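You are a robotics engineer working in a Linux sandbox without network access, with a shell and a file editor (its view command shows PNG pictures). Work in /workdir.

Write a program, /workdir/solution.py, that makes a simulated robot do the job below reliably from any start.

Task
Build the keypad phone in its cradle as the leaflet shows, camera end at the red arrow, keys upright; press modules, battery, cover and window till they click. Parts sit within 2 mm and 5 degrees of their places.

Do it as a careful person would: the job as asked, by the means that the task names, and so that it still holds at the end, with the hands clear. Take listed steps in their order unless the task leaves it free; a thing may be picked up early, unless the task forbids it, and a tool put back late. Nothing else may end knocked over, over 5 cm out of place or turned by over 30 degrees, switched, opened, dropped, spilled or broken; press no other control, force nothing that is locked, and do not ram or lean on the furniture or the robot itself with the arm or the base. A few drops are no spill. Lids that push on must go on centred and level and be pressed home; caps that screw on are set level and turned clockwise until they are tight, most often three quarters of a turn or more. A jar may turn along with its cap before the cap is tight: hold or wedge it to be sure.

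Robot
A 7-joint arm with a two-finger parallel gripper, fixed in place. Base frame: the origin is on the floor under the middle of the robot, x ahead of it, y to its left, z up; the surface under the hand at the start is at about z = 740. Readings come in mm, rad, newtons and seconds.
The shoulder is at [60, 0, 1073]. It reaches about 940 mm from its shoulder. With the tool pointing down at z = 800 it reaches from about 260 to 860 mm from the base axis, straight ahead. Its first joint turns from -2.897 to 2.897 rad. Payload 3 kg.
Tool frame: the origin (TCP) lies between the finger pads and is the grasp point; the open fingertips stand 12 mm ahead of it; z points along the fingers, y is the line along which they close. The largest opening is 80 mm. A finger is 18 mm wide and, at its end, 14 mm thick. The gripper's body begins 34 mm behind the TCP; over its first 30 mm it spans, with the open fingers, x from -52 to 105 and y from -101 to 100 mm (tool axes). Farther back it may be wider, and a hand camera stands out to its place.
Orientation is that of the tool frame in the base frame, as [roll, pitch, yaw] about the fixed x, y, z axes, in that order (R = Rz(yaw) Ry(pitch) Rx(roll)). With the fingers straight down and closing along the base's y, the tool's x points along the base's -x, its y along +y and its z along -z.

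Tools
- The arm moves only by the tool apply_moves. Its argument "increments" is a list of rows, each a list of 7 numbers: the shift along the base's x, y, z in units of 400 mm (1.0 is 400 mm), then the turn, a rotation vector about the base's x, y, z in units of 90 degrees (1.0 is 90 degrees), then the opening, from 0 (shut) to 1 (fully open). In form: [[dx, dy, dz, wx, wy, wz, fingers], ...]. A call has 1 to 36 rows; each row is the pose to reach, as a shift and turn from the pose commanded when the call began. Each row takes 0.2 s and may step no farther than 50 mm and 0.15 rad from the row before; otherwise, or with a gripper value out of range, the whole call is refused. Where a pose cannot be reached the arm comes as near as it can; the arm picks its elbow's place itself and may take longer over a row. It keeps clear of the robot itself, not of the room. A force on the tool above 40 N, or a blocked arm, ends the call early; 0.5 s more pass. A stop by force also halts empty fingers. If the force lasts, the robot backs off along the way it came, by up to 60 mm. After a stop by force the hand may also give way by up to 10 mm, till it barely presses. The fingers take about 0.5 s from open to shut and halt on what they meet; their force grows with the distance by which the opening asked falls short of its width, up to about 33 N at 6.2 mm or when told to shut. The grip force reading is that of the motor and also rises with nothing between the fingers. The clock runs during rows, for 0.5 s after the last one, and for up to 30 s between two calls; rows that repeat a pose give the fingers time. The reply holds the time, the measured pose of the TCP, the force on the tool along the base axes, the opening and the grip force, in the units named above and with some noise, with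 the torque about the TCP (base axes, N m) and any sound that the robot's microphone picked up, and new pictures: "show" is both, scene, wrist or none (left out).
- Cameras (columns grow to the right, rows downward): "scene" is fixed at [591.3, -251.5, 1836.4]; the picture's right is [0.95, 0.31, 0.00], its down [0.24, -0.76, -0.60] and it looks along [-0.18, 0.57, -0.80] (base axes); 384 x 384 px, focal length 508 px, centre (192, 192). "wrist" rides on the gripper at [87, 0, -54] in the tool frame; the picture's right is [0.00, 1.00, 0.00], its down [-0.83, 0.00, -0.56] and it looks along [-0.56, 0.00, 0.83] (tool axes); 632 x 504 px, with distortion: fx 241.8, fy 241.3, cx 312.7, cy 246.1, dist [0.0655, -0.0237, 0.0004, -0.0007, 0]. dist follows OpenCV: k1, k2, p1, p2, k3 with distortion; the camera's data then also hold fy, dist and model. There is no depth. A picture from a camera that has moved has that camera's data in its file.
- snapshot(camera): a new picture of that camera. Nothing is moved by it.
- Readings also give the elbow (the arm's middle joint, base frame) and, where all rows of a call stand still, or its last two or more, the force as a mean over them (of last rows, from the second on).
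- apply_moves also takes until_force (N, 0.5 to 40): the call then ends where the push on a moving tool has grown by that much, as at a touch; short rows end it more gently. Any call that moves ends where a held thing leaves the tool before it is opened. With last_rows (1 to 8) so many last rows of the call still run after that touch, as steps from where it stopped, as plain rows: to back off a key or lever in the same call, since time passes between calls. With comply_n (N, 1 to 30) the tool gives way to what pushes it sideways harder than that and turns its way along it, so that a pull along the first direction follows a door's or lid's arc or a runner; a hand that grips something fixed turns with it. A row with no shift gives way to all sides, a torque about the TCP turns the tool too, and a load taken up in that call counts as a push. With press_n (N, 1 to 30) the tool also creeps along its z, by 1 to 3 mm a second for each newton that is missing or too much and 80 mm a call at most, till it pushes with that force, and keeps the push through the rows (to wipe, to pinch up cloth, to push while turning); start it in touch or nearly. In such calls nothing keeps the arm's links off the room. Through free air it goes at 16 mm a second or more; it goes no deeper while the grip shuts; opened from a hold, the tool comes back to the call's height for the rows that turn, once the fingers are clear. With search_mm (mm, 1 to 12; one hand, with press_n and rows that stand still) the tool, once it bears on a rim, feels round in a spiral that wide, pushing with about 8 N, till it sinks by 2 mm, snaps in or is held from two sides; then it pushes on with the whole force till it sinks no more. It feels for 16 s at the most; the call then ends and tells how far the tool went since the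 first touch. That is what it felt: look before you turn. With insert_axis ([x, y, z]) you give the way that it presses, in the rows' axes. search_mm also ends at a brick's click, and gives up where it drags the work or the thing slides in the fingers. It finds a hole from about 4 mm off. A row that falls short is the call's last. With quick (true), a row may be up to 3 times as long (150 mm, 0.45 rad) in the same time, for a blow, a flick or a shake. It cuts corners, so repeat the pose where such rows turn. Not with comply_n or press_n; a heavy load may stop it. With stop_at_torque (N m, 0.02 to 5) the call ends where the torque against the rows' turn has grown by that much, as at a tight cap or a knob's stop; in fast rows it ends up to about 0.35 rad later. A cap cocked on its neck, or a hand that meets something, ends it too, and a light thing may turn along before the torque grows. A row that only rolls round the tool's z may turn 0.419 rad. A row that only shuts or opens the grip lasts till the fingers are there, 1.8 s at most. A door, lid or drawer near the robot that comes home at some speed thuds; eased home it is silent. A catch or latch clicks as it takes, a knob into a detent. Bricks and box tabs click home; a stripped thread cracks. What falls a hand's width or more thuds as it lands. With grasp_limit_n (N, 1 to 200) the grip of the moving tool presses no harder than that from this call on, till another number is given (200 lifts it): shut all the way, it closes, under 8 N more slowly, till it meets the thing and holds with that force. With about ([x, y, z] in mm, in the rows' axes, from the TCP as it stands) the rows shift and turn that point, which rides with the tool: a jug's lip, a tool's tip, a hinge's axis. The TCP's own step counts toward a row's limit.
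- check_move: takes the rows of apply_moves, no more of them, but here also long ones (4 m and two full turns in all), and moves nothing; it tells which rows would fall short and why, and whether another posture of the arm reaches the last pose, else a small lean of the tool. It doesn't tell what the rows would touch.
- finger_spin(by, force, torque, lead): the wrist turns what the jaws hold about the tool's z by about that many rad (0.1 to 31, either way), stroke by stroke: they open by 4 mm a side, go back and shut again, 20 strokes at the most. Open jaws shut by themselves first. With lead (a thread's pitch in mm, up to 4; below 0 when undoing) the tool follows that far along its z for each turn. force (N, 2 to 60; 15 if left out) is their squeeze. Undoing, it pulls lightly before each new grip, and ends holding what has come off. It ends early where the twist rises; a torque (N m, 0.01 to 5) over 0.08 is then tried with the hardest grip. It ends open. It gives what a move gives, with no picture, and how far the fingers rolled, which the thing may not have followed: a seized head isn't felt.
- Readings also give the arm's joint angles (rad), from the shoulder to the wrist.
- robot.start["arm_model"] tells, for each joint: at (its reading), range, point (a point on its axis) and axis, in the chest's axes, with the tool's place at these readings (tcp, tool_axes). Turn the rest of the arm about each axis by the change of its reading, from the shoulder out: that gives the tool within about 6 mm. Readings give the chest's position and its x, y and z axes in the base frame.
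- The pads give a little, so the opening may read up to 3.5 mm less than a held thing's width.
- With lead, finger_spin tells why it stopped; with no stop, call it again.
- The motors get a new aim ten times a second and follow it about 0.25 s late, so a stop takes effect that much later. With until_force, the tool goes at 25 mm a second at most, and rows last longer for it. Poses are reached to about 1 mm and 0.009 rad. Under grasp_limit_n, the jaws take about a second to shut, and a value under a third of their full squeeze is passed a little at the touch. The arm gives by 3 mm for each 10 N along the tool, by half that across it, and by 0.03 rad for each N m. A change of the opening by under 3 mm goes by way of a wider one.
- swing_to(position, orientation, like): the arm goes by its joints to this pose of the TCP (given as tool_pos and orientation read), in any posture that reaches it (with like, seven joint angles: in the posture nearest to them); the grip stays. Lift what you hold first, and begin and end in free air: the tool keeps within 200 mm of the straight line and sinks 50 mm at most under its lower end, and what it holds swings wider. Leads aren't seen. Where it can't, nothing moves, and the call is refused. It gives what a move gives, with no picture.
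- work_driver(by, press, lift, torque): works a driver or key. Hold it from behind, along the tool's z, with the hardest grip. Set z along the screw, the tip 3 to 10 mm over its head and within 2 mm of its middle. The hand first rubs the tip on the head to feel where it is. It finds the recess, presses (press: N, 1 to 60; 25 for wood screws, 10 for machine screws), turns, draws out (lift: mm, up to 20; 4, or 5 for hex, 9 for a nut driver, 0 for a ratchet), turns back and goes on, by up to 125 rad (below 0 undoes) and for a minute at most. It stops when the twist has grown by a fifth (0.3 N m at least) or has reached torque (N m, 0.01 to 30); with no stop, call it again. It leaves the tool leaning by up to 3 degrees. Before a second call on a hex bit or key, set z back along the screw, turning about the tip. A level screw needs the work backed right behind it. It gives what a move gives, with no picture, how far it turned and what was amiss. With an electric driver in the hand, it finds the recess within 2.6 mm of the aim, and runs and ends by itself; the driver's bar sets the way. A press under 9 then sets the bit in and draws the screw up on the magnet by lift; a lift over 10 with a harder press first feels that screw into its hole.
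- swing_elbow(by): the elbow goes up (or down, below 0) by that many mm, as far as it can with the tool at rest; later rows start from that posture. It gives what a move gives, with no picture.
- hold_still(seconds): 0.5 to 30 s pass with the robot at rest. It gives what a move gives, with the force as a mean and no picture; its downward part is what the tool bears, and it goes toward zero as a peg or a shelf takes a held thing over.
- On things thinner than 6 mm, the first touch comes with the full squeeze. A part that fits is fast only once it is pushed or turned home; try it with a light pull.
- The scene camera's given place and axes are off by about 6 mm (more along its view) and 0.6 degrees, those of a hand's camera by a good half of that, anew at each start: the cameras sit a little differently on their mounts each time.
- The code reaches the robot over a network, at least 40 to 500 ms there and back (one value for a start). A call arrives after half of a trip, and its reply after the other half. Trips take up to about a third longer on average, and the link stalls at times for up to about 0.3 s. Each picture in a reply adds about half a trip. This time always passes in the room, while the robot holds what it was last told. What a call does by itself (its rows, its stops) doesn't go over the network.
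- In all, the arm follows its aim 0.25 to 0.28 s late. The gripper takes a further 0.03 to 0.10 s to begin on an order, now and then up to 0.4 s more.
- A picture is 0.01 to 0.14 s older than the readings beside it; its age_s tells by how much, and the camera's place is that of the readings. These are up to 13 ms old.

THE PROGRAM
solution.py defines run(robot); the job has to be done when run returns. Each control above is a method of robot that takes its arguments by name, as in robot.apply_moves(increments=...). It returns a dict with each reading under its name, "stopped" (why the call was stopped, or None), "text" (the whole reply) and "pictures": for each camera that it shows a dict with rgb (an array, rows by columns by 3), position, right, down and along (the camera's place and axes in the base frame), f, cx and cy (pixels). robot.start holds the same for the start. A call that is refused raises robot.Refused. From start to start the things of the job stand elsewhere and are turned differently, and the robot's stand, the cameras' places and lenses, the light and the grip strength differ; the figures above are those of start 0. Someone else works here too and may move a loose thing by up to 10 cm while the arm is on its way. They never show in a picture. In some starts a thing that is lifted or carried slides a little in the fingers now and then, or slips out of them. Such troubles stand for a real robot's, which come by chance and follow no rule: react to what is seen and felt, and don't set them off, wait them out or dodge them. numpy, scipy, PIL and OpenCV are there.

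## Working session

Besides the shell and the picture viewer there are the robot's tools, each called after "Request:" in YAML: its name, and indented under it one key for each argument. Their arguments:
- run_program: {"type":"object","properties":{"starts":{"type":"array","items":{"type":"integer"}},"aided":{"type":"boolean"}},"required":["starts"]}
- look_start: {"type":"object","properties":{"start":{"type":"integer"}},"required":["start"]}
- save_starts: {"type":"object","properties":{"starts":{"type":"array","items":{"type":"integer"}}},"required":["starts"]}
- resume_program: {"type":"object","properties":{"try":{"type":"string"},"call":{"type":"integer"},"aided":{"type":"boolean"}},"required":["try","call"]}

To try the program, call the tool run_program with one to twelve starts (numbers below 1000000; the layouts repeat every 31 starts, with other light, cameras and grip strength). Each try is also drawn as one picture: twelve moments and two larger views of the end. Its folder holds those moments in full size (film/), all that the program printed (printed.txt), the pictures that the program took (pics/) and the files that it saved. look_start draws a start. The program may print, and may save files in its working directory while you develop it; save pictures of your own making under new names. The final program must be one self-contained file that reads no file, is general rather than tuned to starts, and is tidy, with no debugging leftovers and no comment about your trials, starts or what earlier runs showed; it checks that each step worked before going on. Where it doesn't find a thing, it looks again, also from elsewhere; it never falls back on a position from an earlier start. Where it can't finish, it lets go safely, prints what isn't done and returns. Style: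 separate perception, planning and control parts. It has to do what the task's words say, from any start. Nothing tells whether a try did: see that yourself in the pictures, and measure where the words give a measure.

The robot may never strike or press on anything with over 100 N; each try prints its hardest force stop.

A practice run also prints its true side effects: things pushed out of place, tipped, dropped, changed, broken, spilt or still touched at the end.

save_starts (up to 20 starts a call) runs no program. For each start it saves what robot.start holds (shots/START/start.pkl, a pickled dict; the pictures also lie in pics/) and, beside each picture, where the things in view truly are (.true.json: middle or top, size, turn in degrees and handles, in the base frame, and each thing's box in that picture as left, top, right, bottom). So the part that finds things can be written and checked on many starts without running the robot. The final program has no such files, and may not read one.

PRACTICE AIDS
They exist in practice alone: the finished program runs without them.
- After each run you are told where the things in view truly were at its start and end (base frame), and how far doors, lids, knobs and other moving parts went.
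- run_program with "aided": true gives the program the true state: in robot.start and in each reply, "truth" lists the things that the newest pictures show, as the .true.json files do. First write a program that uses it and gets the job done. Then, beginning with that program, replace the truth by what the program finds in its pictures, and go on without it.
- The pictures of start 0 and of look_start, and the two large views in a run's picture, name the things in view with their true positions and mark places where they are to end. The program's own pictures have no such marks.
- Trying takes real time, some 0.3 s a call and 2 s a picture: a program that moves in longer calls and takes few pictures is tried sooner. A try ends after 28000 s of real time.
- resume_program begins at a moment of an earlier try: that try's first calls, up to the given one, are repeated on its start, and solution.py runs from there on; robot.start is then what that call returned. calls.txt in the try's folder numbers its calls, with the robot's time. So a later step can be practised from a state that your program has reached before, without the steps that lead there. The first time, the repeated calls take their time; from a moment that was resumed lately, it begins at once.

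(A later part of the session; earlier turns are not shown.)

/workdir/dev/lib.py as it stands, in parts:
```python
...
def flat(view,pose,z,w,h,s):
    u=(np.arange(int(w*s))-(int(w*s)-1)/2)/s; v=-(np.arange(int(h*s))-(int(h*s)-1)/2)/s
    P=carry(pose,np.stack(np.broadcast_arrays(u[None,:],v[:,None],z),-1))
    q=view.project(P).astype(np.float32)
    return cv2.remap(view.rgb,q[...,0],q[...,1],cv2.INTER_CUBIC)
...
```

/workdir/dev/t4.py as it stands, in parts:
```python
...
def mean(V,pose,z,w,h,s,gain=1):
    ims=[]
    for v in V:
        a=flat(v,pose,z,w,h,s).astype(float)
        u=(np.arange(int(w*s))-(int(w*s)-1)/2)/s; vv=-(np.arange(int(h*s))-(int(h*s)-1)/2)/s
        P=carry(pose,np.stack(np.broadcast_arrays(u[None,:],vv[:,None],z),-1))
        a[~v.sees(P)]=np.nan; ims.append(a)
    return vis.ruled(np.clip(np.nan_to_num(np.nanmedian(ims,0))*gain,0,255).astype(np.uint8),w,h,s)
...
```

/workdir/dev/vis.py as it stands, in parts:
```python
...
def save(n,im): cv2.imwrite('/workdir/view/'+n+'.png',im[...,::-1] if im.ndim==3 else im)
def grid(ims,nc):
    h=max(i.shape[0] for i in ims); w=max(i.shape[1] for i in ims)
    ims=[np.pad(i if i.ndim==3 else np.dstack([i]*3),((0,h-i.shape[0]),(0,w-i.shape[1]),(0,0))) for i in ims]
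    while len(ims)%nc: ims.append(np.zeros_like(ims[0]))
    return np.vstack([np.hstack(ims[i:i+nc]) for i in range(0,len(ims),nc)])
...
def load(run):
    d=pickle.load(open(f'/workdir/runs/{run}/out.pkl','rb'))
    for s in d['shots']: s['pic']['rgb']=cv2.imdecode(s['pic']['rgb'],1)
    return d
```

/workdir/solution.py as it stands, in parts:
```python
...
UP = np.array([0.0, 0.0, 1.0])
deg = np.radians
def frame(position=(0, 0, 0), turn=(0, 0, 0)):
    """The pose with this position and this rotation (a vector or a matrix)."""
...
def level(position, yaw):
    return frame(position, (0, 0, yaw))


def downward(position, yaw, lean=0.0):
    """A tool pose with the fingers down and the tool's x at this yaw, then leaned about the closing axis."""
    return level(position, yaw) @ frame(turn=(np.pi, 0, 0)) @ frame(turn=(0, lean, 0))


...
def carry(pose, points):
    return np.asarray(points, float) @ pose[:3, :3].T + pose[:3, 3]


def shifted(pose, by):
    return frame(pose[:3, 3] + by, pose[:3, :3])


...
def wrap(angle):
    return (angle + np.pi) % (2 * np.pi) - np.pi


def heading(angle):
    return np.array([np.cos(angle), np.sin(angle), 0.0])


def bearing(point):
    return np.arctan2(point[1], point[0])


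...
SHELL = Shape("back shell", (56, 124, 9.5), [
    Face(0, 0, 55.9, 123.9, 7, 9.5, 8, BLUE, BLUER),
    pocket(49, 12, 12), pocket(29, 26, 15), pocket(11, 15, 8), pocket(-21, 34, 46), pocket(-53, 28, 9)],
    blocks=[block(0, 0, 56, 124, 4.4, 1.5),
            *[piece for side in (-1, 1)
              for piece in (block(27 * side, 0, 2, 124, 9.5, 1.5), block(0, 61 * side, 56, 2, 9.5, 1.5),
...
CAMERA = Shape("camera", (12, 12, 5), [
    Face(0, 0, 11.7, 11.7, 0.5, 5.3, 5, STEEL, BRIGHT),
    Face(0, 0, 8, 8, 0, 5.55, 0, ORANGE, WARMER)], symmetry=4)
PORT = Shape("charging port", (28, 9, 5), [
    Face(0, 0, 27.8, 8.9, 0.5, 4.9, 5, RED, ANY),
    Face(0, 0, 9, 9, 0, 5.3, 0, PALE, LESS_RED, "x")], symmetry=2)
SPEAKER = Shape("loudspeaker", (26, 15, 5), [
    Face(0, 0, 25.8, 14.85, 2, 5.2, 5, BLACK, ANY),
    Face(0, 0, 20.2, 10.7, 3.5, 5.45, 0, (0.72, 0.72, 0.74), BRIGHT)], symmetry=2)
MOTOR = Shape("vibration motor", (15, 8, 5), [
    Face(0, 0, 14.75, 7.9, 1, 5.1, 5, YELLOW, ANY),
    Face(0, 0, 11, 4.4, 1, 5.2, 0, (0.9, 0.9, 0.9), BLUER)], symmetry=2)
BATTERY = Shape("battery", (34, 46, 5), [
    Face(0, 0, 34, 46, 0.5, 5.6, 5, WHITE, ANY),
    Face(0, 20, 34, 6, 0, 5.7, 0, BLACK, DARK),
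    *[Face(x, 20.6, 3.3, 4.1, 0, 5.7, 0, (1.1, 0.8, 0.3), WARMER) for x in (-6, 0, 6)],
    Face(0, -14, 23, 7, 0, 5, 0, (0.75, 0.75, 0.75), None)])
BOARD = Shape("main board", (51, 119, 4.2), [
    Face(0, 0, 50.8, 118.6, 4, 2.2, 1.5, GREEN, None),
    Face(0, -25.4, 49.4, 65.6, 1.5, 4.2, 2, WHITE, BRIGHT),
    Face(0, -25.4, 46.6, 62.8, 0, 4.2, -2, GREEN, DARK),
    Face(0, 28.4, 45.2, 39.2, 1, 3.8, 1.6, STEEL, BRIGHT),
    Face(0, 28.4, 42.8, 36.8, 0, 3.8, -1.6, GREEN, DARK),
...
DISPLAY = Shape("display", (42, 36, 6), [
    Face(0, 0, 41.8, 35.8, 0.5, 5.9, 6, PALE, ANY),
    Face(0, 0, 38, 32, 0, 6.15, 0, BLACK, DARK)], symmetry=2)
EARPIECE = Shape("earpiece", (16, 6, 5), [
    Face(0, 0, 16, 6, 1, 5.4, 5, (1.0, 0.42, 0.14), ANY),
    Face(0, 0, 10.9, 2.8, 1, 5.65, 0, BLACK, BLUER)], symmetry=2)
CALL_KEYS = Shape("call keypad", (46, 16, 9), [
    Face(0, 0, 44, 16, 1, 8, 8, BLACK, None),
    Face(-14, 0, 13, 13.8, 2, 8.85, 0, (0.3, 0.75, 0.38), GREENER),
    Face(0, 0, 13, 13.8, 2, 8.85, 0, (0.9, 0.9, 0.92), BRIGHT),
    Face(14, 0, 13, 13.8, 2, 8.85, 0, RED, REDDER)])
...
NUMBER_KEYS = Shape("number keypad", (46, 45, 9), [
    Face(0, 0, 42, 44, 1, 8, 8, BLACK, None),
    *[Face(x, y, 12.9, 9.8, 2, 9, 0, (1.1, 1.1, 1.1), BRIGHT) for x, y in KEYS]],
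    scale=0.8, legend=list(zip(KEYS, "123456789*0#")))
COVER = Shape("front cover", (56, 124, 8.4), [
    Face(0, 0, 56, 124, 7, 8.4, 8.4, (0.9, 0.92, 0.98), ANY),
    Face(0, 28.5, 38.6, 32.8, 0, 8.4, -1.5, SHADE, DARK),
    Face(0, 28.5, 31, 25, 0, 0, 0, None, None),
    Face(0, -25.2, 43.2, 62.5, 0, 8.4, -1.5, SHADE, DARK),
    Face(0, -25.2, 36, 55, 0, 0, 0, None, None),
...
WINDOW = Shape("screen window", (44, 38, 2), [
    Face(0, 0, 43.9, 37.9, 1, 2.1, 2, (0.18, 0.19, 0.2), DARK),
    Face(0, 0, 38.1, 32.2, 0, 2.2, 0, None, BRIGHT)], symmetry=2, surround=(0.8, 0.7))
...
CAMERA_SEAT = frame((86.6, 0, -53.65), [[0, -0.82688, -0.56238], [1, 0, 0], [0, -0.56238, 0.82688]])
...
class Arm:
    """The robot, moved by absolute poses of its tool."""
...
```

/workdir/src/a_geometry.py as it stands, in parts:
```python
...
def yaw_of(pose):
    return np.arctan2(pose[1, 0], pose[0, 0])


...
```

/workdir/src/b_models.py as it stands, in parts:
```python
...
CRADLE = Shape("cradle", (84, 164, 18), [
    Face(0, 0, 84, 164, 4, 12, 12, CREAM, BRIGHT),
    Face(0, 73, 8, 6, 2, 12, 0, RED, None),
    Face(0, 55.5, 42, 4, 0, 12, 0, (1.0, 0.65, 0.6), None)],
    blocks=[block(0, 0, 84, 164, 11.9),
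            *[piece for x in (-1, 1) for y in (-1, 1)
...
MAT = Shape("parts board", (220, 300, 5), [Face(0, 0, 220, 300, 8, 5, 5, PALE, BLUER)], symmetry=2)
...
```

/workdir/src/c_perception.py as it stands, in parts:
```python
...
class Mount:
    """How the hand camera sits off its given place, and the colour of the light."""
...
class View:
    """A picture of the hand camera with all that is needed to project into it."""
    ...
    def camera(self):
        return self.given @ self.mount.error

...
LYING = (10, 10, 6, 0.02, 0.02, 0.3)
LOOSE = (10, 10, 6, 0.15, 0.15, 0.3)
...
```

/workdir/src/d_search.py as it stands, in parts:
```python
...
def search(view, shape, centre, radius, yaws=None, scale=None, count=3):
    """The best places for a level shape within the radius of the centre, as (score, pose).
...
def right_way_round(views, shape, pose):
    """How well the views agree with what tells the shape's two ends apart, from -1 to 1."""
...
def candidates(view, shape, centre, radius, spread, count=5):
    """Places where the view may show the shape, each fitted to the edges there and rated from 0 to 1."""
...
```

View /workdir/view/a.png

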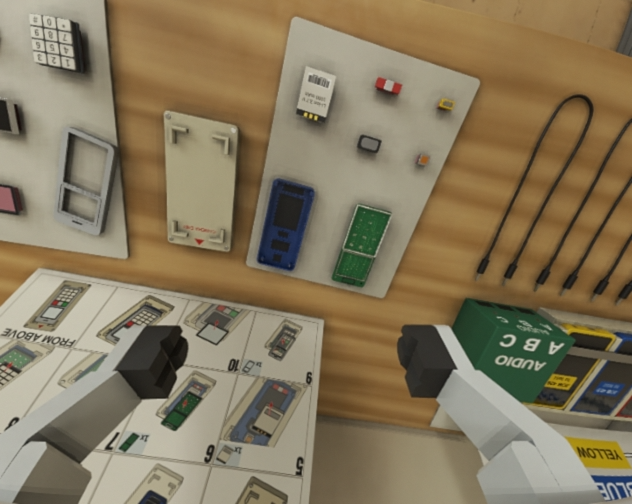

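```bash
cd /workdir/dev && cat > t22.py <<'E'
from lib import *
import time
for k in range(12):
    d=load('017_start%d'%k); m=Mount(); s=d['shots'][0]; v=View(s['pic'],s['gap'],m)
    t=np.median(v.rgb[485:495,250:380].reshape(-1,3),0); m.tint=t/t.mean()
    t0=time.time()
    S=search(v,CRADLE,np.r_[v.camera[:2,3],740],330,count=5)
    C=candidates(v,CRADLE,np.r_[v.camera[:2,3],740],330,LYING)
    M=search(v,MAT,np.r_[v.camera[:2,3],740],330,count=4,scale=0.15)
    print(k,m.tint,[(round(s,2),p[:2,3].round().tolist()) for s,p in S[:3]],[(round(float(c.rating),2),round(float(c.match),2)) for c in C],'\n    mats',[(round(s,2),p[:2,3].round().tolist(),round(np.degrees(yaw_of(p)))) for s,p in M],round(time.time()-t0,1))
E
python t22.py
```

```text
0 [1.06 1.01 0.93] [(0.75, [452.0, 525.0]), (0.59, [199.0, 668.0]), (0.49, [185.0, 611.0])] [(0.87, 1.0), (0.7, 0.88), (0.64, 0.96), (0.49, 0.68), (0.39, 0.41)] 
    mats [(0.02, [192.0, 585.0], 123), (0.02, [512.0, 278.0], 131), (0.01, [552.0, 311.0], 49)] 3.1
1 [1.09 1.   0.92] [(0.73, [416.0, 559.0]), (0.63, [149.0, 659.0]), (0.53, [526.0, 482.0])] [(0.92, 1.0), (0.68, 0.85), (0.56, 0.7), (0.45, 0.35), (0.27, 0.13)] 
    mats [(0.01, [212.0, 672.0], 172), (0.01, [192.0, 606.0], 147), (0.01, [232.0, 806.0], 155), (0.01, [206.0, 759.0], 147)] 2.8
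2 [1.06 1.   0.93] [(0.78, [417.0, 626.0]), (0.57, [150.0, 739.0]), (0.53, [503.0, 563.0])] [(0.88, 0.98), (0.68, 0.89), (0.42, 0.41), (0.41, 0.29), (0.31, 0.19)] 
    mats [(0.02, [160.0, 656.0], 131), (0.02, [513.0, 329.0], 82), (0.01, [213.0, 729.0], 139)] 2.6
3 [1.13 0.99 0.87] [(0.76, [487.0, 560.0]), (0.46, [560.0, 166.0]), (0.42, [240.0, 646.0])] [(0.86, 0.99), (0.56, 0.88), (0.45, 0.66), (0.28, 0.25), (0.0, 0.0)] 
    mats [(0.02, [270.0, 640.0], 57), (0.02, [270.0, 586.0], 147), (0.02, [310.0, 653.0], 155)] 2.8
4 [1.09 1.   0.91] [(0.74, [450.0, 518.0]), (0.49, [724.0, 608.0]), (0.47, [507.0, 408.0])] [(0.88, 1.0), (0.38, 0.39), (0.34, 0.3), (0.26, 0.17), (0.08, 0.03)] 
    mats [(0.03, [210.0, 555.0], 139), (0.03, [657.0, 708.0], 49), (0.03, [224.0, 615.0], 57)] 3.1
5 [1.06 1.01 0.93] [(0.74, [485.0, 560.0]), (0.61, [222.0, 696.0]), (0.56, [555.0, 493.0])] [(0.88, 1.0), (0.67, 0.89), (0.39, 0.28), (0.36, 0.24)] 
    mats [(0.02, [232.0, 613.0], 139), (0.01, [272.0, 680.0], 147)] 3.3
6 [1.17 1.04 0.79] [(0.58, [431.0, 398.0]), (0.54, [111.0, 605.0]), (0.47, [458.0, 425.0])] [(0.57, 0.6), (0.5, 0.77), (0.33, 0.33), (0.24, 0.35), (0.0, 0.0)] 
    mats [(0.04, [271.0, 535.0], 131), (0.04, [298.0, 568.0], 41), (0.03, [625.0, 761.0], 139), (0.03, [318.0, 448.0], 172)] 3.3
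7 [1.07 1.02 0.91] [(0.76, [485.0, 482.0]), (0.56, [562.0, 85.0]), (0.48, [728.0, 585.0])] [(0.9, 1.0), (0.38, 0.4), (0.34, 0.32), (0.07, 0.03)] 
    mats [(0.05, [225.0, 505.0], 139), (0.05, [232.0, 559.0], 49)] 3.3
8 [1.08 1.   0.92] [(0.73, [418.0, 559.0]), (0.6, [182.0, 642.0]), (0.43, [475.0, 392.0])] [(0.84, 0.98), (0.69, 0.87), (0.43, 0.56), (0.29, 0.3), (0.18, 0.13)] 
    mats [(0.03, [198.0, 575.0], 131), (0.02, [485.0, 362.0], 131), (0.01, [538.0, 409.0], 131), (0.01, [512.0, 842.0], 49)] 3.7
9 [1.09 1.   0.91] [(0.73, [447.0, 593.0]), (0.65, [187.0, 693.0]), (0.56, [511.0, 516.0])] [(0.85, 1.0), (0.71, 0.85), (0.54, 0.62), (0.41, 0.32), (0.39, 0.33)] 
    mats [(0.02, [524.0, 436.0], 131), (0.02, [271.0, 696.0], 139), (0.02, [244.0, 663.0], 139), (0.01, [311.0, 729.0], 139)] 3.6
10 [1.15 1.02 0.84] [(0.74, [414.0, 487.0]), (0.6, [504.0, 67.0]), (0.46, [284.0, 367.0])] [(0.79, 1.0), (0.46, 0.59), (0.28, 0.28), (0.14, 0.06), (0.0, 0.0)] 
    mats [(0.05, [164.0, 484.0], 131), (0.05, [170.0, 537.0], 41), (0.03, [477.0, 110.0], 16), (0.03, [490.0, 150.0], 41)] 3.8
11 [1.16 0.99 0.84] [(0.78, [522.0, 596.0]), (0.49, [605.0, 153.0]), (0.43, [702.0, 436.0])] [(0.89, 1.0), (0.48, 0.62), (0.44, 0.53), (0.3, 0.3), (0.09, 0.03)] 
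    mats [(0.03, [262.0, 609.0], 131), (0.02, [602.0, 443.0], 131)] 3.6
```

```bash
cd /workdir/dev && cat > t22.py <<'E'
from lib import *
import time
def light_tint(view):
    pixels=view.rgb[:320:2,::2].reshape(-1,3).astype(float)
    pixels=pixels[(pixels[:,1]>0.75*view.white)&(pixels.max(1)<250)]
    warmth=pixels[:,0]/(pixels[:,2]+1)
    pale=pixels[warmth<np.percentile(warmth,30)]
    tint=np.median(pale/pale.mean(1)[:,None],0)
    return tint
for k in range(12):
    d=load('017_start%d'%k); m=Mount(); s=d['shots'][0]; v=View(s['pic'],s['gap'],m)
    m.tint=light_tint(v)
    b=d['truth']['parts board']; c=np.array(b['centre'],float); c[2]=745
    v2=View(d['shots'][3]['pic'],80,m)
    C=candidates(v,CRADLE,np.r_[v.camera[:2,3],740],330,LYING,4)
    print(k,m.tint,light_tint(v2),[(round(float(c.rating),2),round(float(c.match),2),round(right_way_round([v],CRADLE,c.pose),2)) for c in C])
E
python t22.py
```

```text
0 [1.09 1.02 0.89] [1.08 1.02 0.9 ] [(0.89, 1.0, 0.92), (0.65, 0.88, 0.12), (0.32, 0.32, 1.0), (0.18, 0.13, 0.22)]
1 [1.14 1.01 0.85] [1.13 1.01 0.85] [(0.91, 1.0, 0.87), (0.64, 0.85, 0.29), (0.41, 0.35, -0.0), (0.1, 0.03, 0.08)]
2 [1.1  1.02 0.88] [1.1  1.02 0.88] [(0.87, 0.98, 0.6), (0.37, 0.29, 0.05), (0.22, 0.13, 0.07), (0.0, 0.0, 0.26)]
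3 [1.16 1.   0.83] [1.15 1.   0.85] [(0.87, 0.99, 0.79), (0.55, 0.88, 0.13), (0.17, 0.17, 0.79), (0.06, 0.03, 0.01)]
4 [1.1  1.02 0.88] [1.1  1.02 0.89] [(0.88, 1.0, 1.0), (0.37, 0.36, 0.07), (0.12, 0.07, 0.48), (0.08, 0.03, 0.76)]
5 [1.1  1.02 0.88] [1.09 1.02 0.89] [(0.89, 1.0, 0.93), (0.65, 0.89, 0.12), (0.36, 0.27, 0.02), (0.34, 0.25, 0.15)]
6 [1.06 1.03 0.91] [1.07 1.03 0.9 ] [(0.75, 0.77, 1.0), (0.65, 0.87, 0.18), (0.28, 0.8, 0.13), (0.19, 0.53, 1.0)]
7 [1.06 1.03 0.91] [1.06 1.03 0.92] [(0.9, 1.0, 1.0), (0.34, 0.32, 0.32), (0.19, 0.1, 0.69), (0.11, 0.07, 0.06)]
8 [1.12 1.01 0.87] [1.11 1.01 0.87] [(0.86, 0.98, 0.94), (0.66, 0.87, 0.3), (0.47, 0.57, 1.0), (0.25, 0.2, 0.12)]
9 [1.13 1.01 0.86] [1.12 1.01 0.87] [(0.87, 1.0, 0.86), (0.65, 0.85, 0.12), (0.38, 0.32, 0.36), (0.37, 0.34, 0.85)]
10 [1.1  1.02 0.87] [1.09 1.02 0.88] [(0.83, 1.0, 1.0), (0.4, 0.57, 0.08), (0.32, 0.26, 0.22), (0.0, 0.0, 0.21)]
11 [1.17 1.   0.83] [1.16 1.   0.84] [(0.89, 1.0, 0.75), (0.25, 0.27, 0.97), (0.16, 0.12, 0.86), (0.09, 0.03, 0.36)]
```

```bash
cd /workdir && cat > src/e_scene.py <<'E'


def light_tint(view):
    """The colour of the light, from the palest bright things in the picture."""
    pixels = view.rgb[:320:2, ::2].reshape(-1, 3).astype(float)
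    pixels = pixels[(pixels[:, 1] > 0.75 * view.white) & (pixels.max(1) < 250)]
    warmth = pixels[:, 0] / (pixels[:, 2] + 1)
    pale = pixels[warmth <= np.percentile(warmth, 30)]
    return np.median(pale / pale.mean(1)[:, None], 0)


def find_cradle(view, table):
    """The cradle's pose, with y towards its red arrow, or None."""
    for body in candidates(view, CRADLE, np.r_[view.camera[:2, 3], table], 330, LYING, count=4):
        arrow = right_way_round([view], CRADLE, body.pose)
        if body.rating > 0.6 and abs(arrow) > 0.45:
            return body.pose @ level((0, 0, 0), np.pi * (arrow < 0))
    return None
E
cat > src/f_plan.py <<'E'


# ======================================================================================
# Planning
# ======================================================================================

SHOULDER = np.array([60.0, 0.0, 1073.0])
TWIST_RANGE = deg(-105), deg(195)


def spare_reach(tool):
    """How much farther the arm could stretch at this pose of the tool."""
    wrist = carry(tool, (0, 0, -207)) - SHOULDER
    along = wrist @ tool[:3, 2]
    return 712 - np.hypot(along, np.sqrt(wrist @ wrist - along ** 2) - 88)


def within_reach(tool):
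    """The pose, drawn in towards the shoulder as far as needed."""
    while spare_reach(tool) < 0:
        tool = shifted(tool, -2 * heading(bearing(tool[:3, 3] - SHOULDER)))
    return tool


def twist_of(tool):
    """How far the hand is turned from holding its camera towards the robot."""
    middle = np.mean(TWIST_RANGE)
    return middle + wrap(yaw_of(tool) - bearing(tool[:3, 3] - SHOULDER) - np.pi - middle)


def overlook(point, distance, facing):
    """A tool pose that has the point in the middle of the camera's free field, as steeply as the reach allows."""
    sighted = carry(CAMERA_SEAT, np.array([0, -0.3, 0.955]) * distance)
    for lean in deg(np.arange(18, -1, -3)):
        turn = downward((0, 0, 0), facing + np.pi, lean)
        tool = shifted(turn, point - carry(turn, sighted))
        if spare_reach(tool) > 0:
            break
    return within_reach(tool)
E
cat > dev/debug.py <<'E'


import pickle, time
np.set_printoptions(precision=2,suppress=True,linewidth=160)
NAMES={'back shell':SHELL,'main board':BOARD,'number keypad':NUMBER_KEYS,'call keypad':CALL_KEYS,'charging port':PORT,'flat battery':BATTERY,'vibration motor':MOTOR,'loudspeaker':SPEAKER,'square camera':CAMERA,'display':DISPLAY,'earpiece':EARPIECE,'front cover':COVER,'screen window':WINDOW}
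def true_pose(t): return level([*t['centre'][:2],t['foot_top_z'][0]+(0 if t['tilt']==0 else 3)],deg(t['yaw']))
def six(v): return '[%.2f %.2f %.2f | %.1f %.1f %.1f]'%tuple(np.array(v)*[1,1,1,1e3,1e3,1e3])
class Spy:
    def __init__(s,robot): s.r=robot; s.start=robot.start; s.n=0; s.T={}; s.all={}; s.note(robot.start); s.Refused=robot.Refused; s.pics=0; s.say=print
    def note(s,r):
        for t in r.get('truth') or []: s.T[t['name']]=t; s.all[t['name'],tuple(t['centre'])]=t
    def __getattr__(s,name):
        f=getattr(s.r,name)
        def call(**k):
            r=f(**k); s.n+=1; s.note(r); s.pics+=len(r.get('pictures') or {})
            if name!='check_move':
                extra=[l for l in r['text'].split('\n') if not any(l.startswith(p) for p in ('time_s','tool_pos','orientation','contact_force','moment','finger_gap','gripper_force','joint','elbow','chest','mean force'))]
                extra=[l for l in extra if l.strip() and 'picture' not in l.lower()[:12] and '.png' not in l and not l.startswith('stops so far')]
                if extra: s.say('   #%d'%s.n,' / '.join(extra)[:200])
            return r
        return call
E
cat > dev/e8.py <<'E'
def run(r):
    robot=Spy(r); arm=Arm(robot); shots=[]
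    def look(*p,**k):
        v=arm.look(*p,**k); q=dict(arm.reply['pictures']['wrist']); q['rgb']=cv2.imencode('.png',q['rgb'])[1]; shots.append(dict(pic=q,gap=arm.gap,joints=arm.joints)); return v
    p=robot.start['pictures']['scene']; aim=p['position']+p['along']*(740-p['position'][2])/p['along'][2]
    v=look(overlook(aim,360,bearing(aim)))
    arm.mount.tint=light_tint(v)
    cr=find_cradle(v,740)
    if cr is None: print('NO CRADLE'); pickle.dump(dict(shots=shots,truth=robot.T),open('out.pkl','wb')); return
    head=yaw_of(cr)+np.pi/2
    for u in (-190,190): look(overlook(carry(cr,(u,-65,0)),295,head))
    c=np.r_[cr[:2,3],740]
    for a in (70,-70,0): look(within_reach(downward(c+110*UP,head+np.pi+deg(a))@frame((-55,0,0))))
    pickle.dump(dict(shots=shots,truth=robot.T,all=list(robot.all.values()),cradle=cr,tint=arm.mount.tint),open('out.pkl','wb'))
E
cat src/*.py dev/debug.py dev/e8.py > solution.py && python -c "import solution"
```

```text
(no output)
```

Request:
run_program:
  starts: [0,1,2,3,4,5,6,7,8,9,10]
  aided: true

```text
start 0: the program ran to its end; ended at 20 s after 6 calls; force stops 0; side effects: none; picture: runs/018_start0/film.png
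truly, at the start (base frame, mm): back shell middle [387.0, 632.0, 751.0], turned -57.0 degrees; main board middle [327.0, 724.0, 756.0], turned -57.0 degrees; number keypad middle [428.0, 326.0, 758.0], turned -40.0 degrees; call keypad middle [501.0, 265.0, 758.0], turned -40.0 degrees; charging port middle [186.0, 592.0, 756.0], turned -57.0 degrees; flat battery middle [252.0, 545.0, 757.0], turned -57.0 degrees; loudspeaker middle [237.0, 624.0, 756.0], turned -57.0 degrees; square camera middle [199.0, 683.0, 756.0], turned -57.0 degrees; display middle [541.0, 336.0, 757.0], turned -40.0 degrees; earpiece middle [591.0, 294.0, 757.0], turned -40.0 degrees; front cover middle [510.0, 449.0, 750.0], turned -58.0 degrees; screen window middle [620.0, 400.0, 755.0], turned -40.0 degrees; parts board middle [287.0, 647.0, 747.0], turned -57.0 degrees; parts board middle [540.0, 356.0, 747.0], turned -40.0 degrees
truly, at the end (base frame, mm): back shell middle [387.0, 632.0, 751.0], turned -57.0 degrees; main board middle [327.0, 724.0, 756.0], turned -57.0 degrees; number keypad middle [428.0, 326.0, 758.0], turned -40.0 degrees; call keypad middle [501.0, 265.0, 758.0], turned -40.0 degrees; flat battery middle [252.0, 545.0, 757.0], turned -57.0 degrees; loudspeaker middle [237.0, 624.0, 756.0], turned -57.0 degrees; display middle [541.0, 336.0, 757.0], turned -40.0 degrees; front cover middle [510.0, 449.0, 750.0], turned -58.0 degrees; screen window middle [620.0, 400.0, 755.0], turned -40.0 degrees; leaflet middle [663.0, 692.0, 873.0], turned -44.0 degrees; parts board middle [540.0, 356.0, 747.0], turned -40.0 degrees; parts board middle [287.0, 647.0, 747.0], turned -57.0 degrees

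start 1: the program ran to its end; ended at 21 s after 6 calls; force stops 0; side effects: none; picture: runs/018_start1/film.png
truly, at the start (base frame, mm): back shell middle [331.0, 722.0, 751.0], turned -28.0 degrees; main board middle [233.0, 772.0, 756.0], turned -28.0 degrees; number keypad middle [416.0, 371.0, 758.0], turned -47.0 degrees; call keypad middle [480.0, 301.0, 758.0], turned -47.0 degrees; charging port middle [176.0, 588.0, 756.0], turned -28.0 degrees; flat battery middle [257.0, 580.0, 757.0], turned -28.0 degrees; vibration motor middle [114.0, 620.0, 756.0], turned -28.0 degrees; loudspeaker middle [204.0, 641.0, 756.0], turned -28.0 degrees; square camera middle [142.0, 673.0, 756.0], turned -28.0 degrees; display middle [529.0, 367.0, 757.0], turned -47.0 degrees; front cover middle [330.0, 436.0, 748.0], turned -62.0 degrees; screen window middle [616.0, 419.0, 755.0], turned -47.0 degrees; parts board middle [237.0, 686.0, 747.0], turned -28.0 degrees
truly, at the end (base frame, mm): back shell middle [331.0, 722.0, 751.0], turned -28.0 degrees; number keypad middle [416.0, 371.0, 758.0], turned -47.0 degrees; call keypad middle [480.0, 301.0, 758.0], turned -47.0 degrees; flat battery middle [257.0, 580.0, 757.0], turned -28.0 degrees; display middle [529.0, 367.0, 757.0], turned -47.0 degrees; front cover middle [330.0, 436.0, 748.0], turned -62.0 degrees; screen window middle [616.0, 419.0, 755.0], turned -47.0 degrees; leaflet middle [601.0, 752.0, 873.0], turned -45.0 degrees; parts board middle [531.0, 386.0, 747.0], turned -47.0 degrees; parts board middle [237.0, 686.0, 747.0], turned -28.0 degrees

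start 2: the program ran to its end; ended at 23 s after 6 calls; force stops 0; side effects: none; picture: runs/018_start2/film.png
truly, at the start (base frame, mm): back shell middle [354.0, 720.0, 751.0], turned -65.0 degrees; main board middle [272.0, 814.0, 756.0], turned -50.0 degrees; number keypad middle [399.0, 446.0, 758.0], turned -42.0 degrees; call keypad middle [469.0, 383.0, 758.0], turned -42.0 degrees; flat battery middle [221.0, 626.0, 757.0], turned -50.0 degrees; loudspeaker middle [196.0, 703.0, 756.0], turned -50.0 degrees; display middle [512.0, 452.0, 757.0], turned -42.0 degrees; earpiece middle [560.0, 408.0, 757.0], turned -42.0 degrees; front cover middle [693.0, 495.0, 748.0], turned 140.0 degrees; screen window middle [594.0, 513.0, 755.0], turned -42.0 degrees
truly, at the end (base frame, mm): back shell middle [354.0, 720.0, 751.0], turned -65.0 degrees; main board middle [272.0, 814.0, 756.0], turned -50.0 degrees; number keypad middle [399.0, 446.0, 758.0], turned -42.0 degrees; call keypad middle [469.0, 383.0, 758.0], turned -42.0 degrees; flat battery middle [221.0, 626.0, 757.0], turned -50.0 degrees; loudspeaker middle [196.0, 703.0, 756.0], turned -50.0 degrees; display middle [512.0, 452.0, 757.0], turned -42.0 degrees; front cover middle [693.0, 495.0, 748.0], turned 140.0 degrees; screen window middle [594.0, 513.0, 755.0], turned -42.0 degrees; leaflet middle [572.0, 844.0, 873.0], turned -39.0 degrees; parts board middle [512.0, 472.0, 747.0], turned -42.0 degrees; parts board middle [243.0, 732.0, 747.0], turned -50.0 degrees
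truly, parts that move: light switch rocker turns from -7 (shut) to 7 (open) degrees: 7 at the start, 7 to 7 on the way, 7 at the end

start 3: the program ran to its end; ended at 21 s after 6 calls; force stops 0; side effects: none; picture: runs/018_start3/film.png
truly, at the start (base frame, mm): back shell middle [461.0, 681.0, 751.0], turned 123.0 degrees; main board middle [345.0, 746.0, 756.0], turned -38.0 degrees; number keypad middle [461.0, 412.0, 758.0], turned -58.0 degrees; call keypad middle [512.0, 331.0, 758.0], turned -58.0 degrees; charging port middle [256.0, 574.0, 756.0], turned -38.0 degrees; flat battery middle [334.0, 552.0, 757.0], turned -38.0 degrees; vibration motor middle [201.0, 617.0, 756.0], turned -38.0 degrees; loudspeaker middle [293.0, 621.0, 756.0], turned -38.0 degrees; square camera middle [237.0, 664.0, 756.0], turned -38.0 degrees; display middle [572.0, 387.0, 757.0], turned -58.0 degrees; earpiece middle [607.0, 332.0, 757.0], turned -58.0 degrees; front cover middle [632.0, 503.0, 750.0], turned 135.0 degrees; screen window middle [667.0, 424.0, 755.0], turned -58.0 degrees; parts board middle [577.0, 406.0, 747.0], turned -58.0 degrees
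truly, at the end (base frame, mm): back shell middle [461.0, 681.0, 751.0], turned 123.0 degrees; main board middle [345.0, 746.0, 756.0], turned -38.0 degrees; number keypad middle [461.0, 412.0, 758.0], turned -58.0 degrees; call keypad middle [512.0, 331.0, 758.0], turned -58.0 degrees; charging port middle [256.0, 574.0, 756.0], turned -38.0 degrees; flat battery middle [334.0, 552.0, 757.0], turned -38.0 degrees; vibration motor middle [201.0, 617.0, 756.0], turned -38.0 degrees; loudspeaker middle [293.0, 621.0, 756.0], turned -38.0 degrees; square camera middle [237.0, 664.0, 756.0], turned -38.0 degrees; display middle [572.0, 387.0, 757.0], turned -58.0 degrees; front cover middle [632.0, 503.0, 750.0], turned 135.0 degrees; screen window middle [667.0, 424.0, 755.0], turned -58.0 degrees; leaflet middle [699.0, 709.0, 873.0], turned -46.0 degrees; parts board middle [577.0, 406.0, 747.0], turned -58.0 degrees; parts board middle [333.0, 660.0, 747.0], turned -38.0 degrees; black plug middle [228.0, 878.0, 744.0], turned -45.0 degrees

start 4: the program ran to its end; ended at 21 s after 6 calls; force stops 0; side effects: none; picture: runs/018_start4/film.png
truly, at the start (base frame, mm): back shell middle [257.0, 806.0, 750.0], turned -34.0 degrees; main board middle [309.0, 740.0, 756.0], turned -41.0 degrees; number keypad middle [415.0, 353.0, 758.0], turned -50.0 degrees; call keypad middle [476.0, 280.0, 758.0], turned -50.0 degrees; charging port middle [212.0, 573.0, 756.0], turned -41.0 degrees; flat battery middle [288.0, 547.0, 757.0], turned -41.0 degrees; loudspeaker middle [251.0, 618.0, 756.0], turned -41.0 degrees; display middle [528.0, 343.0, 757.0], turned -50.0 degrees; earpiece middle [569.0, 293.0, 757.0], turned -50.0 degrees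; front cover middle [540.0, 504.0, 749.0], turned 134.0 degrees; screen window middle [617.0, 391.0, 755.0], turned -50.0 degrees; parts board middle [531.0, 362.0, 747.0], turned -50.0 degrees; parts board middle [293.0, 655.0, 747.0], turned -41.0 degrees
truly, at the end (base frame, mm): back shell middle [257.0, 806.0, 750.0], turned -34.0 degrees; main board middle [309.0, 740.0, 756.0], turned -41.0 degrees; number keypad middle [415.0, 353.0, 758.0], turned -50.0 degrees; call keypad middle [476.0, 280.0, 758.0], turned -50.0 degrees; charging port middle [212.0, 573.0, 756.0], turned -41.0 degrees; flat battery middle [288.0, 547.0, 757.0], turned -41.0 degrees; loudspeaker middle [251.0, 618.0, 756.0], turned -41.0 degrees; display middle [528.0, 343.0, 757.0], turned -50.0 degrees; front cover middle [540.0, 504.0, 749.0], turned 134.0 degrees; screen window middle [617.0, 391.0, 755.0], turned -50.0 degrees; leaflet middle [659.0, 701.0, 873.0], turned -43.0 degrees; parts board middle [531.0, 362.0, 747.0], turned -50.0 degrees; parts board middle [293.0, 655.0, 747.0], turned -41.0 degrees; black plug middle [193.0, 842.0, 744.0], turned -45.0 degrees
truly, parts that move: light switch rocker turns from -7 (shut) to 7 (open) degrees: 7 at the start, 7 to 7 on the way, 7 at the end

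start 5: the program ran to its end; ended at 21 s after 6 calls; force stops 0; side effects: none; picture: runs/018_start5/film.png
truly, at the start (base frame, mm): back shell middle [415.0, 703.0, 751.0], turned -44.0 degrees; main board middle [336.0, 779.0, 756.0], turned -44.0 degrees; number keypad middle [466.0, 360.0, 758.0], turned -36.0 degrees; call keypad middle [542.0, 305.0, 758.0], turned -36.0 degrees; charging port middle [229.0, 618.0, 756.0], turned -44.0 degrees; flat battery middle [304.0, 588.0, 757.0], turned -44.0 degrees; loudspeaker middle [271.0, 662.0, 756.0], turned -44.0 degrees; display middle [577.0, 378.0, 757.0], turned -36.0 degrees; earpiece middle [630.0, 340.0, 757.0], turned -36.0 degrees; front cover middle [740.0, 397.0, 748.0], turned -40.0 degrees; screen window middle [652.0, 447.0, 755.0], turned -36.0 degrees; parts board middle [576.0, 398.0, 747.0], turned -36.0 degrees
truly, at the end (base frame, mm): back shell middle [415.0, 703.0, 751.0], turned -44.0 degrees; main board middle [336.0, 779.0, 756.0], turned -44.0 degrees; number keypad middle [466.0, 360.0, 758.0], turned -36.0 degrees; call keypad middle [542.0, 305.0, 758.0], turned -36.0 degrees; charging port middle [229.0, 618.0, 756.0], turned -44.0 degrees; flat battery middle [304.0, 588.0, 757.0], turned -44.0 degrees; loudspeaker middle [271.0, 662.0, 756.0], turned -44.0 degrees; display middle [577.0, 378.0, 757.0], turned -36.0 degrees; earpiece middle [630.0, 340.0, 757.0], turned -36.0 degrees; front cover middle [740.0, 397.0, 748.0], turned -40.0 degrees; screen window middle [652.0, 447.0, 755.0], turned -36.0 degrees; leaflet middle [651.0, 764.0, 873.0], turned -50.0 degrees; parts board middle [576.0, 398.0, 747.0], turned -36.0 degrees; parts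 board middle [314.0, 696.0, 747.0], turned -44.0 degrees; black plug middle [228.0, 878.0, 744.0], turned -45.0 degrees

start 6: the program ran to its end; ended at 24 s after 6 calls; force stops 0; side effects: none; picture: runs/018_start6/film.png
truly, at the start (base frame, mm): back shell middle [466.0, 625.0, 751.0], turned -50.0 degrees; main board middle [394.0, 709.0, 756.0], turned -50.0 degrees; number keypad middle [539.0, 335.0, 758.0], turned -45.0 degrees; call keypad middle [606.0, 268.0, 758.0], turned -45.0 degrees; charging port middle [272.0, 559.0, 756.0], turned -50.0 degrees; flat battery middle [344.0, 522.0, 757.0], turned -50.0 degrees; loudspeaker middle [318.0, 598.0, 756.0], turned -50.0 degrees; display middle [652.0, 336.0, 757.0], turned -45.0 degrees; earpiece middle [698.0, 290.0, 757.0], turned -45.0 degrees; front cover middle [639.0, 440.0, 750.0], turned -59.0 degrees; screen window middle [737.0, 393.0, 755.0], turned -45.0 degrees
truly, at the end (base frame, mm): back shell middle [466.0, 625.0, 751.0], turned -50.0 degrees; main board middle [394.0, 709.0, 756.0], turned -50.0 degrees; number keypad middle [539.0, 335.0, 758.0], turned -45.0 degrees; call keypad middle [606.0, 268.0, 758.0], turned -45.0 degrees; charging port middle [272.0, 559.0, 756.0], turned -50.0 degrees; flat battery middle [344.0, 522.0, 757.0], turned -50.0 degrees; loudspeaker middle [318.0, 598.0, 756.0], turned -50.0 degrees; display middle [652.0, 336.0, 757.0], turned -45.0 degrees; earpiece middle [698.0, 290.0, 757.0], turned -45.0 degrees; front cover middle [639.0, 440.0, 750.0], turned -59.0 degrees; screen window middle [737.0, 393.0, 755.0], turned -45.0 degrees; leaflet middle [720.0, 698.0, 873.0], turned -48.0 degrees; parts board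 middle [653.0, 355.0, 747.0], turned -45.0 degrees; parts board middle [365.0, 628.0, 747.0], turned -50.0 degrees; black plug middle [264.0, 842.0, 744.0], turned -45.0 degrees

start 7: the program ran to its end; ended at 20 s after 6 calls; force stops 0; side effects: none; picture: runs/018_start7/film.png
truly, at the start (base frame, mm): back shell middle [415.0, 623.0, 751.0], turned 123.0 degrees; main board middle [335.0, 674.0, 756.0], turned -49.0 degrees; number keypad middle [492.0, 313.0, 758.0], turned -44.0 degrees; call keypad middle [560.0, 247.0, 758.0], turned -44.0 degrees; charging port middle [214.0, 524.0, 756.0], turned -49.0 degrees; flat battery middle [286.0, 486.0, 757.0], turned -49.0 degrees; vibration motor middle [169.0, 577.0, 756.0], turned -49.0 degrees; loudspeaker middle [260.0, 563.0, 756.0], turned -49.0 degrees; square camera middle [214.0, 616.0, 756.0], turned -49.0 degrees; display middle [605.0, 316.0, 757.0], turned -44.0 degrees; earpiece middle [652.0, 271.0, 757.0], turned -44.0 degrees; front cover middle [609.0, 436.0, 750.0], turned -44.0 degrees; screen window middle [688.0, 374.0, 755.0], turned -44.0 degrees; parts board middle [606.0, 336.0, 747.0], turned -44.0 degrees
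truly, at the end (base frame, mm): back shell middle [415.0, 623.0, 751.0], turned 123.0 degrees; main board middle [335.0, 674.0, 756.0], turned -49.0 degrees; number keypad middle [492.0, 313.0, 758.0], turned -44.0 degrees; call keypad middle [560.0, 247.0, 758.0], turned -44.0 degrees; charging port middle [214.0, 524.0, 756.0], turned -49.0 degrees; flat battery middle [286.0, 486.0, 757.0], turned -49.0 degrees; vibration motor middle [169.0, 577.0, 756.0], turned -49.0 degrees; loudspeaker middle [260.0, 563.0, 756.0], turned -49.0 degrees; square camera middle [214.0, 616.0, 756.0], turned -49.0 degrees; display middle [605.0, 316.0, 757.0], turned -44.0 degrees; front cover middle [609.0, 436.0, 750.0], turned -44.0 degrees; screen window middle [688.0, 374.0, 755.0], turned -44.0 degrees; leaflet middle [667.0, 675.0, 873.0], turned -41.0 degrees; parts board middle [606.0, 336.0, 747.0], turned -44.0 degrees; parts board middle [307.0, 593.0, 747.0], turned -49.0 degrees; black plug middle [228.0, 807.0, 744.0], turned -45.0 degrees
truly, parts that move: light switch rocker turns from -7 (shut) to 7 (open) degrees: 7 at the start, 7 to 7 on the way, 7 at the end

start 8: the program ran to its end; ended at 19 s after 6 calls; force stops 0; side effects: none; picture: runs/018_start8/film.png
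truly, at the start (base frame, mm): back shell middle [373.0, 649.0, 751.0], turned -44.0 degrees; main board middle [294.0, 726.0, 756.0], turned -44.0 degrees; number keypad middle [420.0, 387.0, 758.0], turned -45.0 degrees; call keypad middle [488.0, 321.0, 758.0], turned -45.0 degrees; charging port middle [187.0, 565.0, 756.0], turned -44.0 degrees; flat battery middle [262.0, 535.0, 757.0], turned -44.0 degrees; vibration motor middle [137.0, 614.0, 756.0], turned -44.0 degrees; loudspeaker middle [229.0, 608.0, 756.0], turned -44.0 degrees; square camera middle [179.0, 657.0, 756.0], turned -44.0 degrees; display middle [533.0, 388.0, 757.0], turned -45.0 degrees; earpiece middle [580.0, 343.0, 757.0], turned -45.0 degrees; front cover middle [539.0, 509.0, 750.0], turned -45.0 degrees; screen window middle [618.0, 446.0, 755.0], turned -45.0 degrees; parts board middle [273.0, 642.0, 747.0], turned -44.0 degrees; black audio lead middle [52.0, 802.0, 742.0]
truly, at the end (base frame, mm): back shell middle [373.0, 649.0, 751.0], turned -44.0 degrees; main board middle [294.0, 726.0, 756.0], turned -44.0 degrees; number keypad middle [420.0, 387.0, 758.0], turned -45.0 degrees; call keypad middle [488.0, 321.0, 758.0], turned -45.0 degrees; charging port middle [187.0, 565.0, 756.0], turned -44.0 degrees; flat battery middle [262.0, 535.0, 757.0], turned -44.0 degrees; loudspeaker middle [229.0, 608.0, 756.0], turned -44.0 degrees; display middle [533.0, 388.0, 757.0], turned -45.0 degrees; earpiece middle [580.0, 343.0, 757.0], turned -45.0 degrees; front cover middle [539.0, 509.0, 750.0], turned -45.0 degrees; screen window middle [618.0, 446.0, 755.0], turned -45.0 degrees; leaflet middle [559.0, 785.0, 873.0], turned -40.0 degrees; parts board middle [273.0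, 642.0, 747.0], turned -44.0 degrees; parts board middle [534.0, 408.0, 747.0], turned -45.0 degrees; black plug middle [158.0, 878.0, 744.0], turned -45.0 degrees

start 9: the program ran to its end; ended at 21 s after 6 calls; force stops 0; side effects: none; picture: runs/018_start9/film.png
truly, at the start (base frame, mm): back shell middle [412.0, 709.0, 751.0], turned 108.0 degrees; main board middle [301.0, 784.0, 756.0], turned -43.0 degrees; number keypad middle [438.0, 431.0, 758.0], turned -45.0 degrees; call keypad middle [506.0, 364.0, 758.0], turned -45.0 degrees; charging port middle [197.0, 621.0, 756.0], turned -43.0 degrees; flat battery middle [272.0, 592.0, 757.0], turned -43.0 degrees; vibration motor middle [146.0, 669.0, 756.0], turned -43.0 degrees; loudspeaker middle [238.0, 665.0, 756.0], turned -43.0 degrees; square camera middle [187.0, 713.0, 756.0], turned -43.0 degrees; display middle [552.0, 431.0, 757.0], turned -45.0 degrees; front cover middle [581.0, 625.0, 748.0], turned -135.0 degrees; screen window middle [636.0, 488.0, 755.0], turned -45.0 degrees; parts board middle [281.0, 700.0, 747.0], turned -43.0 degrees; black audio lead middle [87.0, 837.0, 742.0]
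truly, at the end (base frame, mm): back shell middle [412.0, 709.0, 751.0], turned 108.0 degrees; main board middle [301.0, 784.0, 756.0], turned -43.0 degrees; number keypad middle [438.0, 431.0, 758.0], turned -45.0 degrees; call keypad middle [506.0, 364.0, 758.0], turned -45.0 degrees; charging port middle [197.0, 621.0, 756.0], turned -43.0 degrees; flat battery middle [272.0, 592.0, 757.0], turned -43.0 degrees; display middle [552.0, 431.0, 757.0], turned -45.0 degrees; front cover middle [581.0, 625.0, 748.0], turned -135.0 degrees; screen window middle [636.0, 488.0, 755.0], turned -45.0 degrees; leaflet middle [606.0, 825.0, 873.0], turned -45.0 degrees; parts board middle [553.0, 451.0, 747.0], turned -45.0 degrees; parts board middle [281.0, 700.0, 747.0], turned -43.0 degrees

start 10: the program ran to its end; ended at 21 s after 6 calls; force stops 0; side effects: none; picture: runs/018_start10/film.png
truly, at the start (base frame, mm): back shell middle [360.0, 578.0, 751.0], turned -46.0 degrees; main board middle [283.0, 657.0, 756.0], turned -46.0 degrees; number keypad middle [401.0, 321.0, 758.0], turned -54.0 degrees; call keypad middle [456.0, 244.0, 758.0], turned -54.0 degrees; charging port middle [171.0, 499.0, 756.0], turned -46.0 degrees; flat battery middle [245.0, 466.0, 757.0], turned -46.0 degrees; vibration motor middle [122.0, 550.0, 756.0], turned -46.0 degrees; loudspeaker middle [214.0, 541.0, 756.0], turned -46.0 degrees; square camera middle [165.0, 591.0, 756.0], turned -46.0 degrees; display middle [512.0, 303.0, 757.0], turned -54.0 degrees; earpiece middle [550.0, 250.0, 757.0], turned -54.0 degrees; front cover middle [488.0, 395.0, 750.0], turned 112.0 degrees; screen window middle [605.0, 345.0, 755.0], turned -54.0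 degrees; parts board middle [259.0, 574.0, 747.0], turned -46.0 degrees; parts board middle [517.0, 322.0, 747.0], turned -54.0 degrees; leaflet middle [640.0, 613.0, 873.0], turned -47.0 degrees
truly, at the end (base frame, mm): back shell middle [360.0, 578.0, 751.0], turned -46.0 degrees; main board middle [283.0, 657.0, 756.0], turned -46.0 degrees; number keypad middle [401.0, 321.0, 758.0], turned -54.0 degrees; call keypad middle [456.0, 244.0, 758.0], turned -54.0 degrees; charging port middle [171.0, 499.0, 756.0], turned -46.0 degrees; flat battery middle [245.0, 466.0, 757.0], turned -46.0 degrees; vibration motor middle [122.0, 550.0, 756.0], turned -46.0 degrees; loudspeaker middle [214.0, 541.0, 756.0], turned -46.0 degrees; square camera middle [165.0, 591.0, 756.0], turned -46.0 degrees; display middle [512.0, 303.0, 757.0], turned -54.0 degrees; front cover middle [488.0, 395.0, 750.0], turned 112.0 degrees; screen window middle [605.0, 345.0, 755.0], turned -54.0 degrees; leaflet middle [640.0, 613.0, 873.0], turned -47.0 degrees; parts board middle [259.0, 574.0, 747.0], turned -46.0 degrees; parts board middle [517.0, 322.0, 747.0], turned -54.0 degrees
```

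```bash
cd /workdir/dev && cat > t23.py <<'E'
from lib import *
import time,sys
R={}
for k in map(int,sys.argv[1:]):
    d=load('018_start%d'%k); m=Mount(); m.tint=d['tint']; T=d['truth']; cr=d['cradle']
    V=[View(s['pic'],s['gap'],m) for s in d['shots'][:3]]
    t=time.time()
    for n,sh in NAMES.items():
        z=744 if sh in(SHELL,COVER) else 754
        C=[]
        for v,u in zip(V[1:],(-175,175)): C+=[(b.rating,b.pose) for b in candidates(v,sh,np.r_[carry(cr,(u,-40,0))[:2],z],230,LOOSE if z<750 else LYING,3)]
        if n not in T: R.setdefault(n,[]).append('?%.2f'%max(c[0] for c in C)); continue
        P=true_pose(T[n])
        good=[(s,p) for s,p in C if np.linalg.norm(p[:2,3]-P[:2,3])<14]; bad=[(s,p) for s,p in C if np.linalg.norm(p[:2,3]-P[:2,3])>=14]
        g=max(good,key=lambda x:x[0]) if good else (0,np.eye(4)); b=max(bad,key=lambda x:x[0]) if bad else (0,np.eye(4))
        near=min([x for x in T if x in NAMES],key=lambda k:np.linalg.norm(T[k]['centre'][:2]-b[1][:2,3]))
        dy=wrap((yaw_of(g[1])-yaw_of(P))*sh.symmetry)/sh.symmetry
        R.setdefault(n,[]).append('%2.0f/%2.0f %4.0f %s'%(100*g[0],100*b[0],np.degrees(dy),near[-4:] if np.linalg.norm(T[near]['centre'][:2]-b[1][:2,3])<60 else ' -  '))
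    print(round(time.time()-t),end=' ')
print()
for n,r in R.items(): print('%8s'%n[-8:],'|'.join(r))
E
export OMP_NUM_THREADS=1 OPENBLAS_NUM_THREADS=1; python t23.py 0 1 2 3 4 5 > /tmp/a & python t23.py 6 7 8 9 10 > /tmp/b; wait; cat /tmp/a /tmp/b
```

```text
37 32 28 35 30 31 
ck shell 97/13   -0 over|97/ 6    0 ypad|90/11   -0 play|94/11    0 play|94/12    0 over|93/ 4   -0 ypad
in board 92/13    0 ypad|84/12   -0 play|93/28   -0 oard|92/29    1 oard|96/27    0 oard|96/16   -0 play
r keypad 80/59    1 ypad|75/54   -1 ypad|80/58   -0 ypad|79/60    1 ypad|83/69   -0 ypad|78/64   -0 ypad
l keypad 93/53    1 ypad|94/53   -1 ypad|94/53   -1 ypad|94/53    1 ypad|94/54   -1 ypad|94/53   -0 ypad
ing port 92/53    0  -  |92/48   -0 ypad|95/55    1  -  |92/54    0  -  |92/61    0  -  |96/62    0  -  
 battery 84/63    0  -  |84/66    0 ypad|89/66    0 ypad|84/67    1  -  |86/61    0  -  |89/62   -0  -  
on motor 58/43   -9  -  |79/46   -0 iece|85/46   -1 over|77/45    0  -  |79/43   -1  -  |73/44    3  -  
dspeaker 94/57    0 ypad|86/61   -0 ypad|94/57    0 ypad|91/57    0 ypad|92/63   -0 ypad|96/55   -0 ypad
e camera 79/48   -1  -  |85/50   -0  -  |80/50   -1  -  |84/52    2  -  |92/58    0  -  |79/67   -1  -  
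 display  0/50   40  -  | 0/49   47  -  |42/57   40 over|56/50    1  -  |40/44   -0 aker| 0/58   36 over
earpiece 68/61   -2 otor|62/41    2  -  |59/52   -1 over|58/54    5  -  |82/57    1 over|76/64    1  -  
nt cover 81/42    0 over|66/28    0 ypad|61/30   -1 ypad|86/48    0 over|67/26   -1 ypad|59/29    0 oard
n window 83/52    0 over|82/52   -1 ypad|85/49   -0 tery|81/54    1 ypad|89/47   -0 tery|87/56   -0 ypad
35 35 33 34 28 
ck shell 95/ 5    0 play|93/11    0 play|88/11   -0 hell|91/ 7   -0 play|89/10    1 ypad
in board 93/17   -0 iece|96/21   -1 play|93/17   -0 play|56/24   -1 oard|95/12    0 play
r keypad 80/67    0 ypad|80/69    0 ypad|82/61    0 ypad|73/60    0 ypad|79/68    0 ypad
l keypad 93/54   -0 ypad|93/53    0 ypad|93/53    0 ypad|92/52   -0 ypad|92/52    0 ypad
ing port 93/55   -0  -  |90/61   -0  -  |91/56   -1  -  |93/49   -0 port|88/57   -0  -  
 battery 85/60    0  -  |88/60   -0  -  |87/70   -0 ypad|86/67   -0 ypad|83/64    0  -  
on motor 76/47   -3 iece| 0/51   49 iece|79/43    2  -  |83/48   -2 over| 0/47   46  -  
dspeaker 91/64    0 ypad|90/67    0 ypad|93/61   -1 ypad|93/57   -0 ypad|89/68    0 ypad
e camera 78/53    2  -  |89/63   -0  -  |92/51   -0  -  |85/49    5  -  |92/53   -1  -  
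 display 46/46   56  -  |46/52   56  -  |49/52   63  -  |80/47   -1 hell| 0/48   54  -  
earpiece  0/71   45 iece|82/56   -2 ypad|62/49   -1  -  |58/56    1 ypad|69/53    1  -  
nt cover 86/46   -1 over|90/54    0 over|87/54    0 over|55/27   -0 ypad|87/55    1 over
n window 86/61    0 over|91/59    0 over|86/49    0 over|76/42   -0 ypad|85/65    0 over
```

```bash
cd /workdir/dev && cat > t24.py <<'E'
from lib import *
ims=[]
for n,vi,w in (('display',2,70),('display',0,70),('display',3,70),('display',4,70),('earpiece',2,35),('vibration motor',1,35)):
  for k in range(11):
    d=load('018_start%d'%k); m=Mount(); T=d['truth']
    v=View(d['shots'][vi]['pic'],80,m)
    ims.append(flat(v,true_pose(T[n]),5,w,w,105/w) if n in T else np.zeros((105,105,3),np.uint8))
save('a',grid(ims,11))
E
python t24.py
```

```text
(no output)
```

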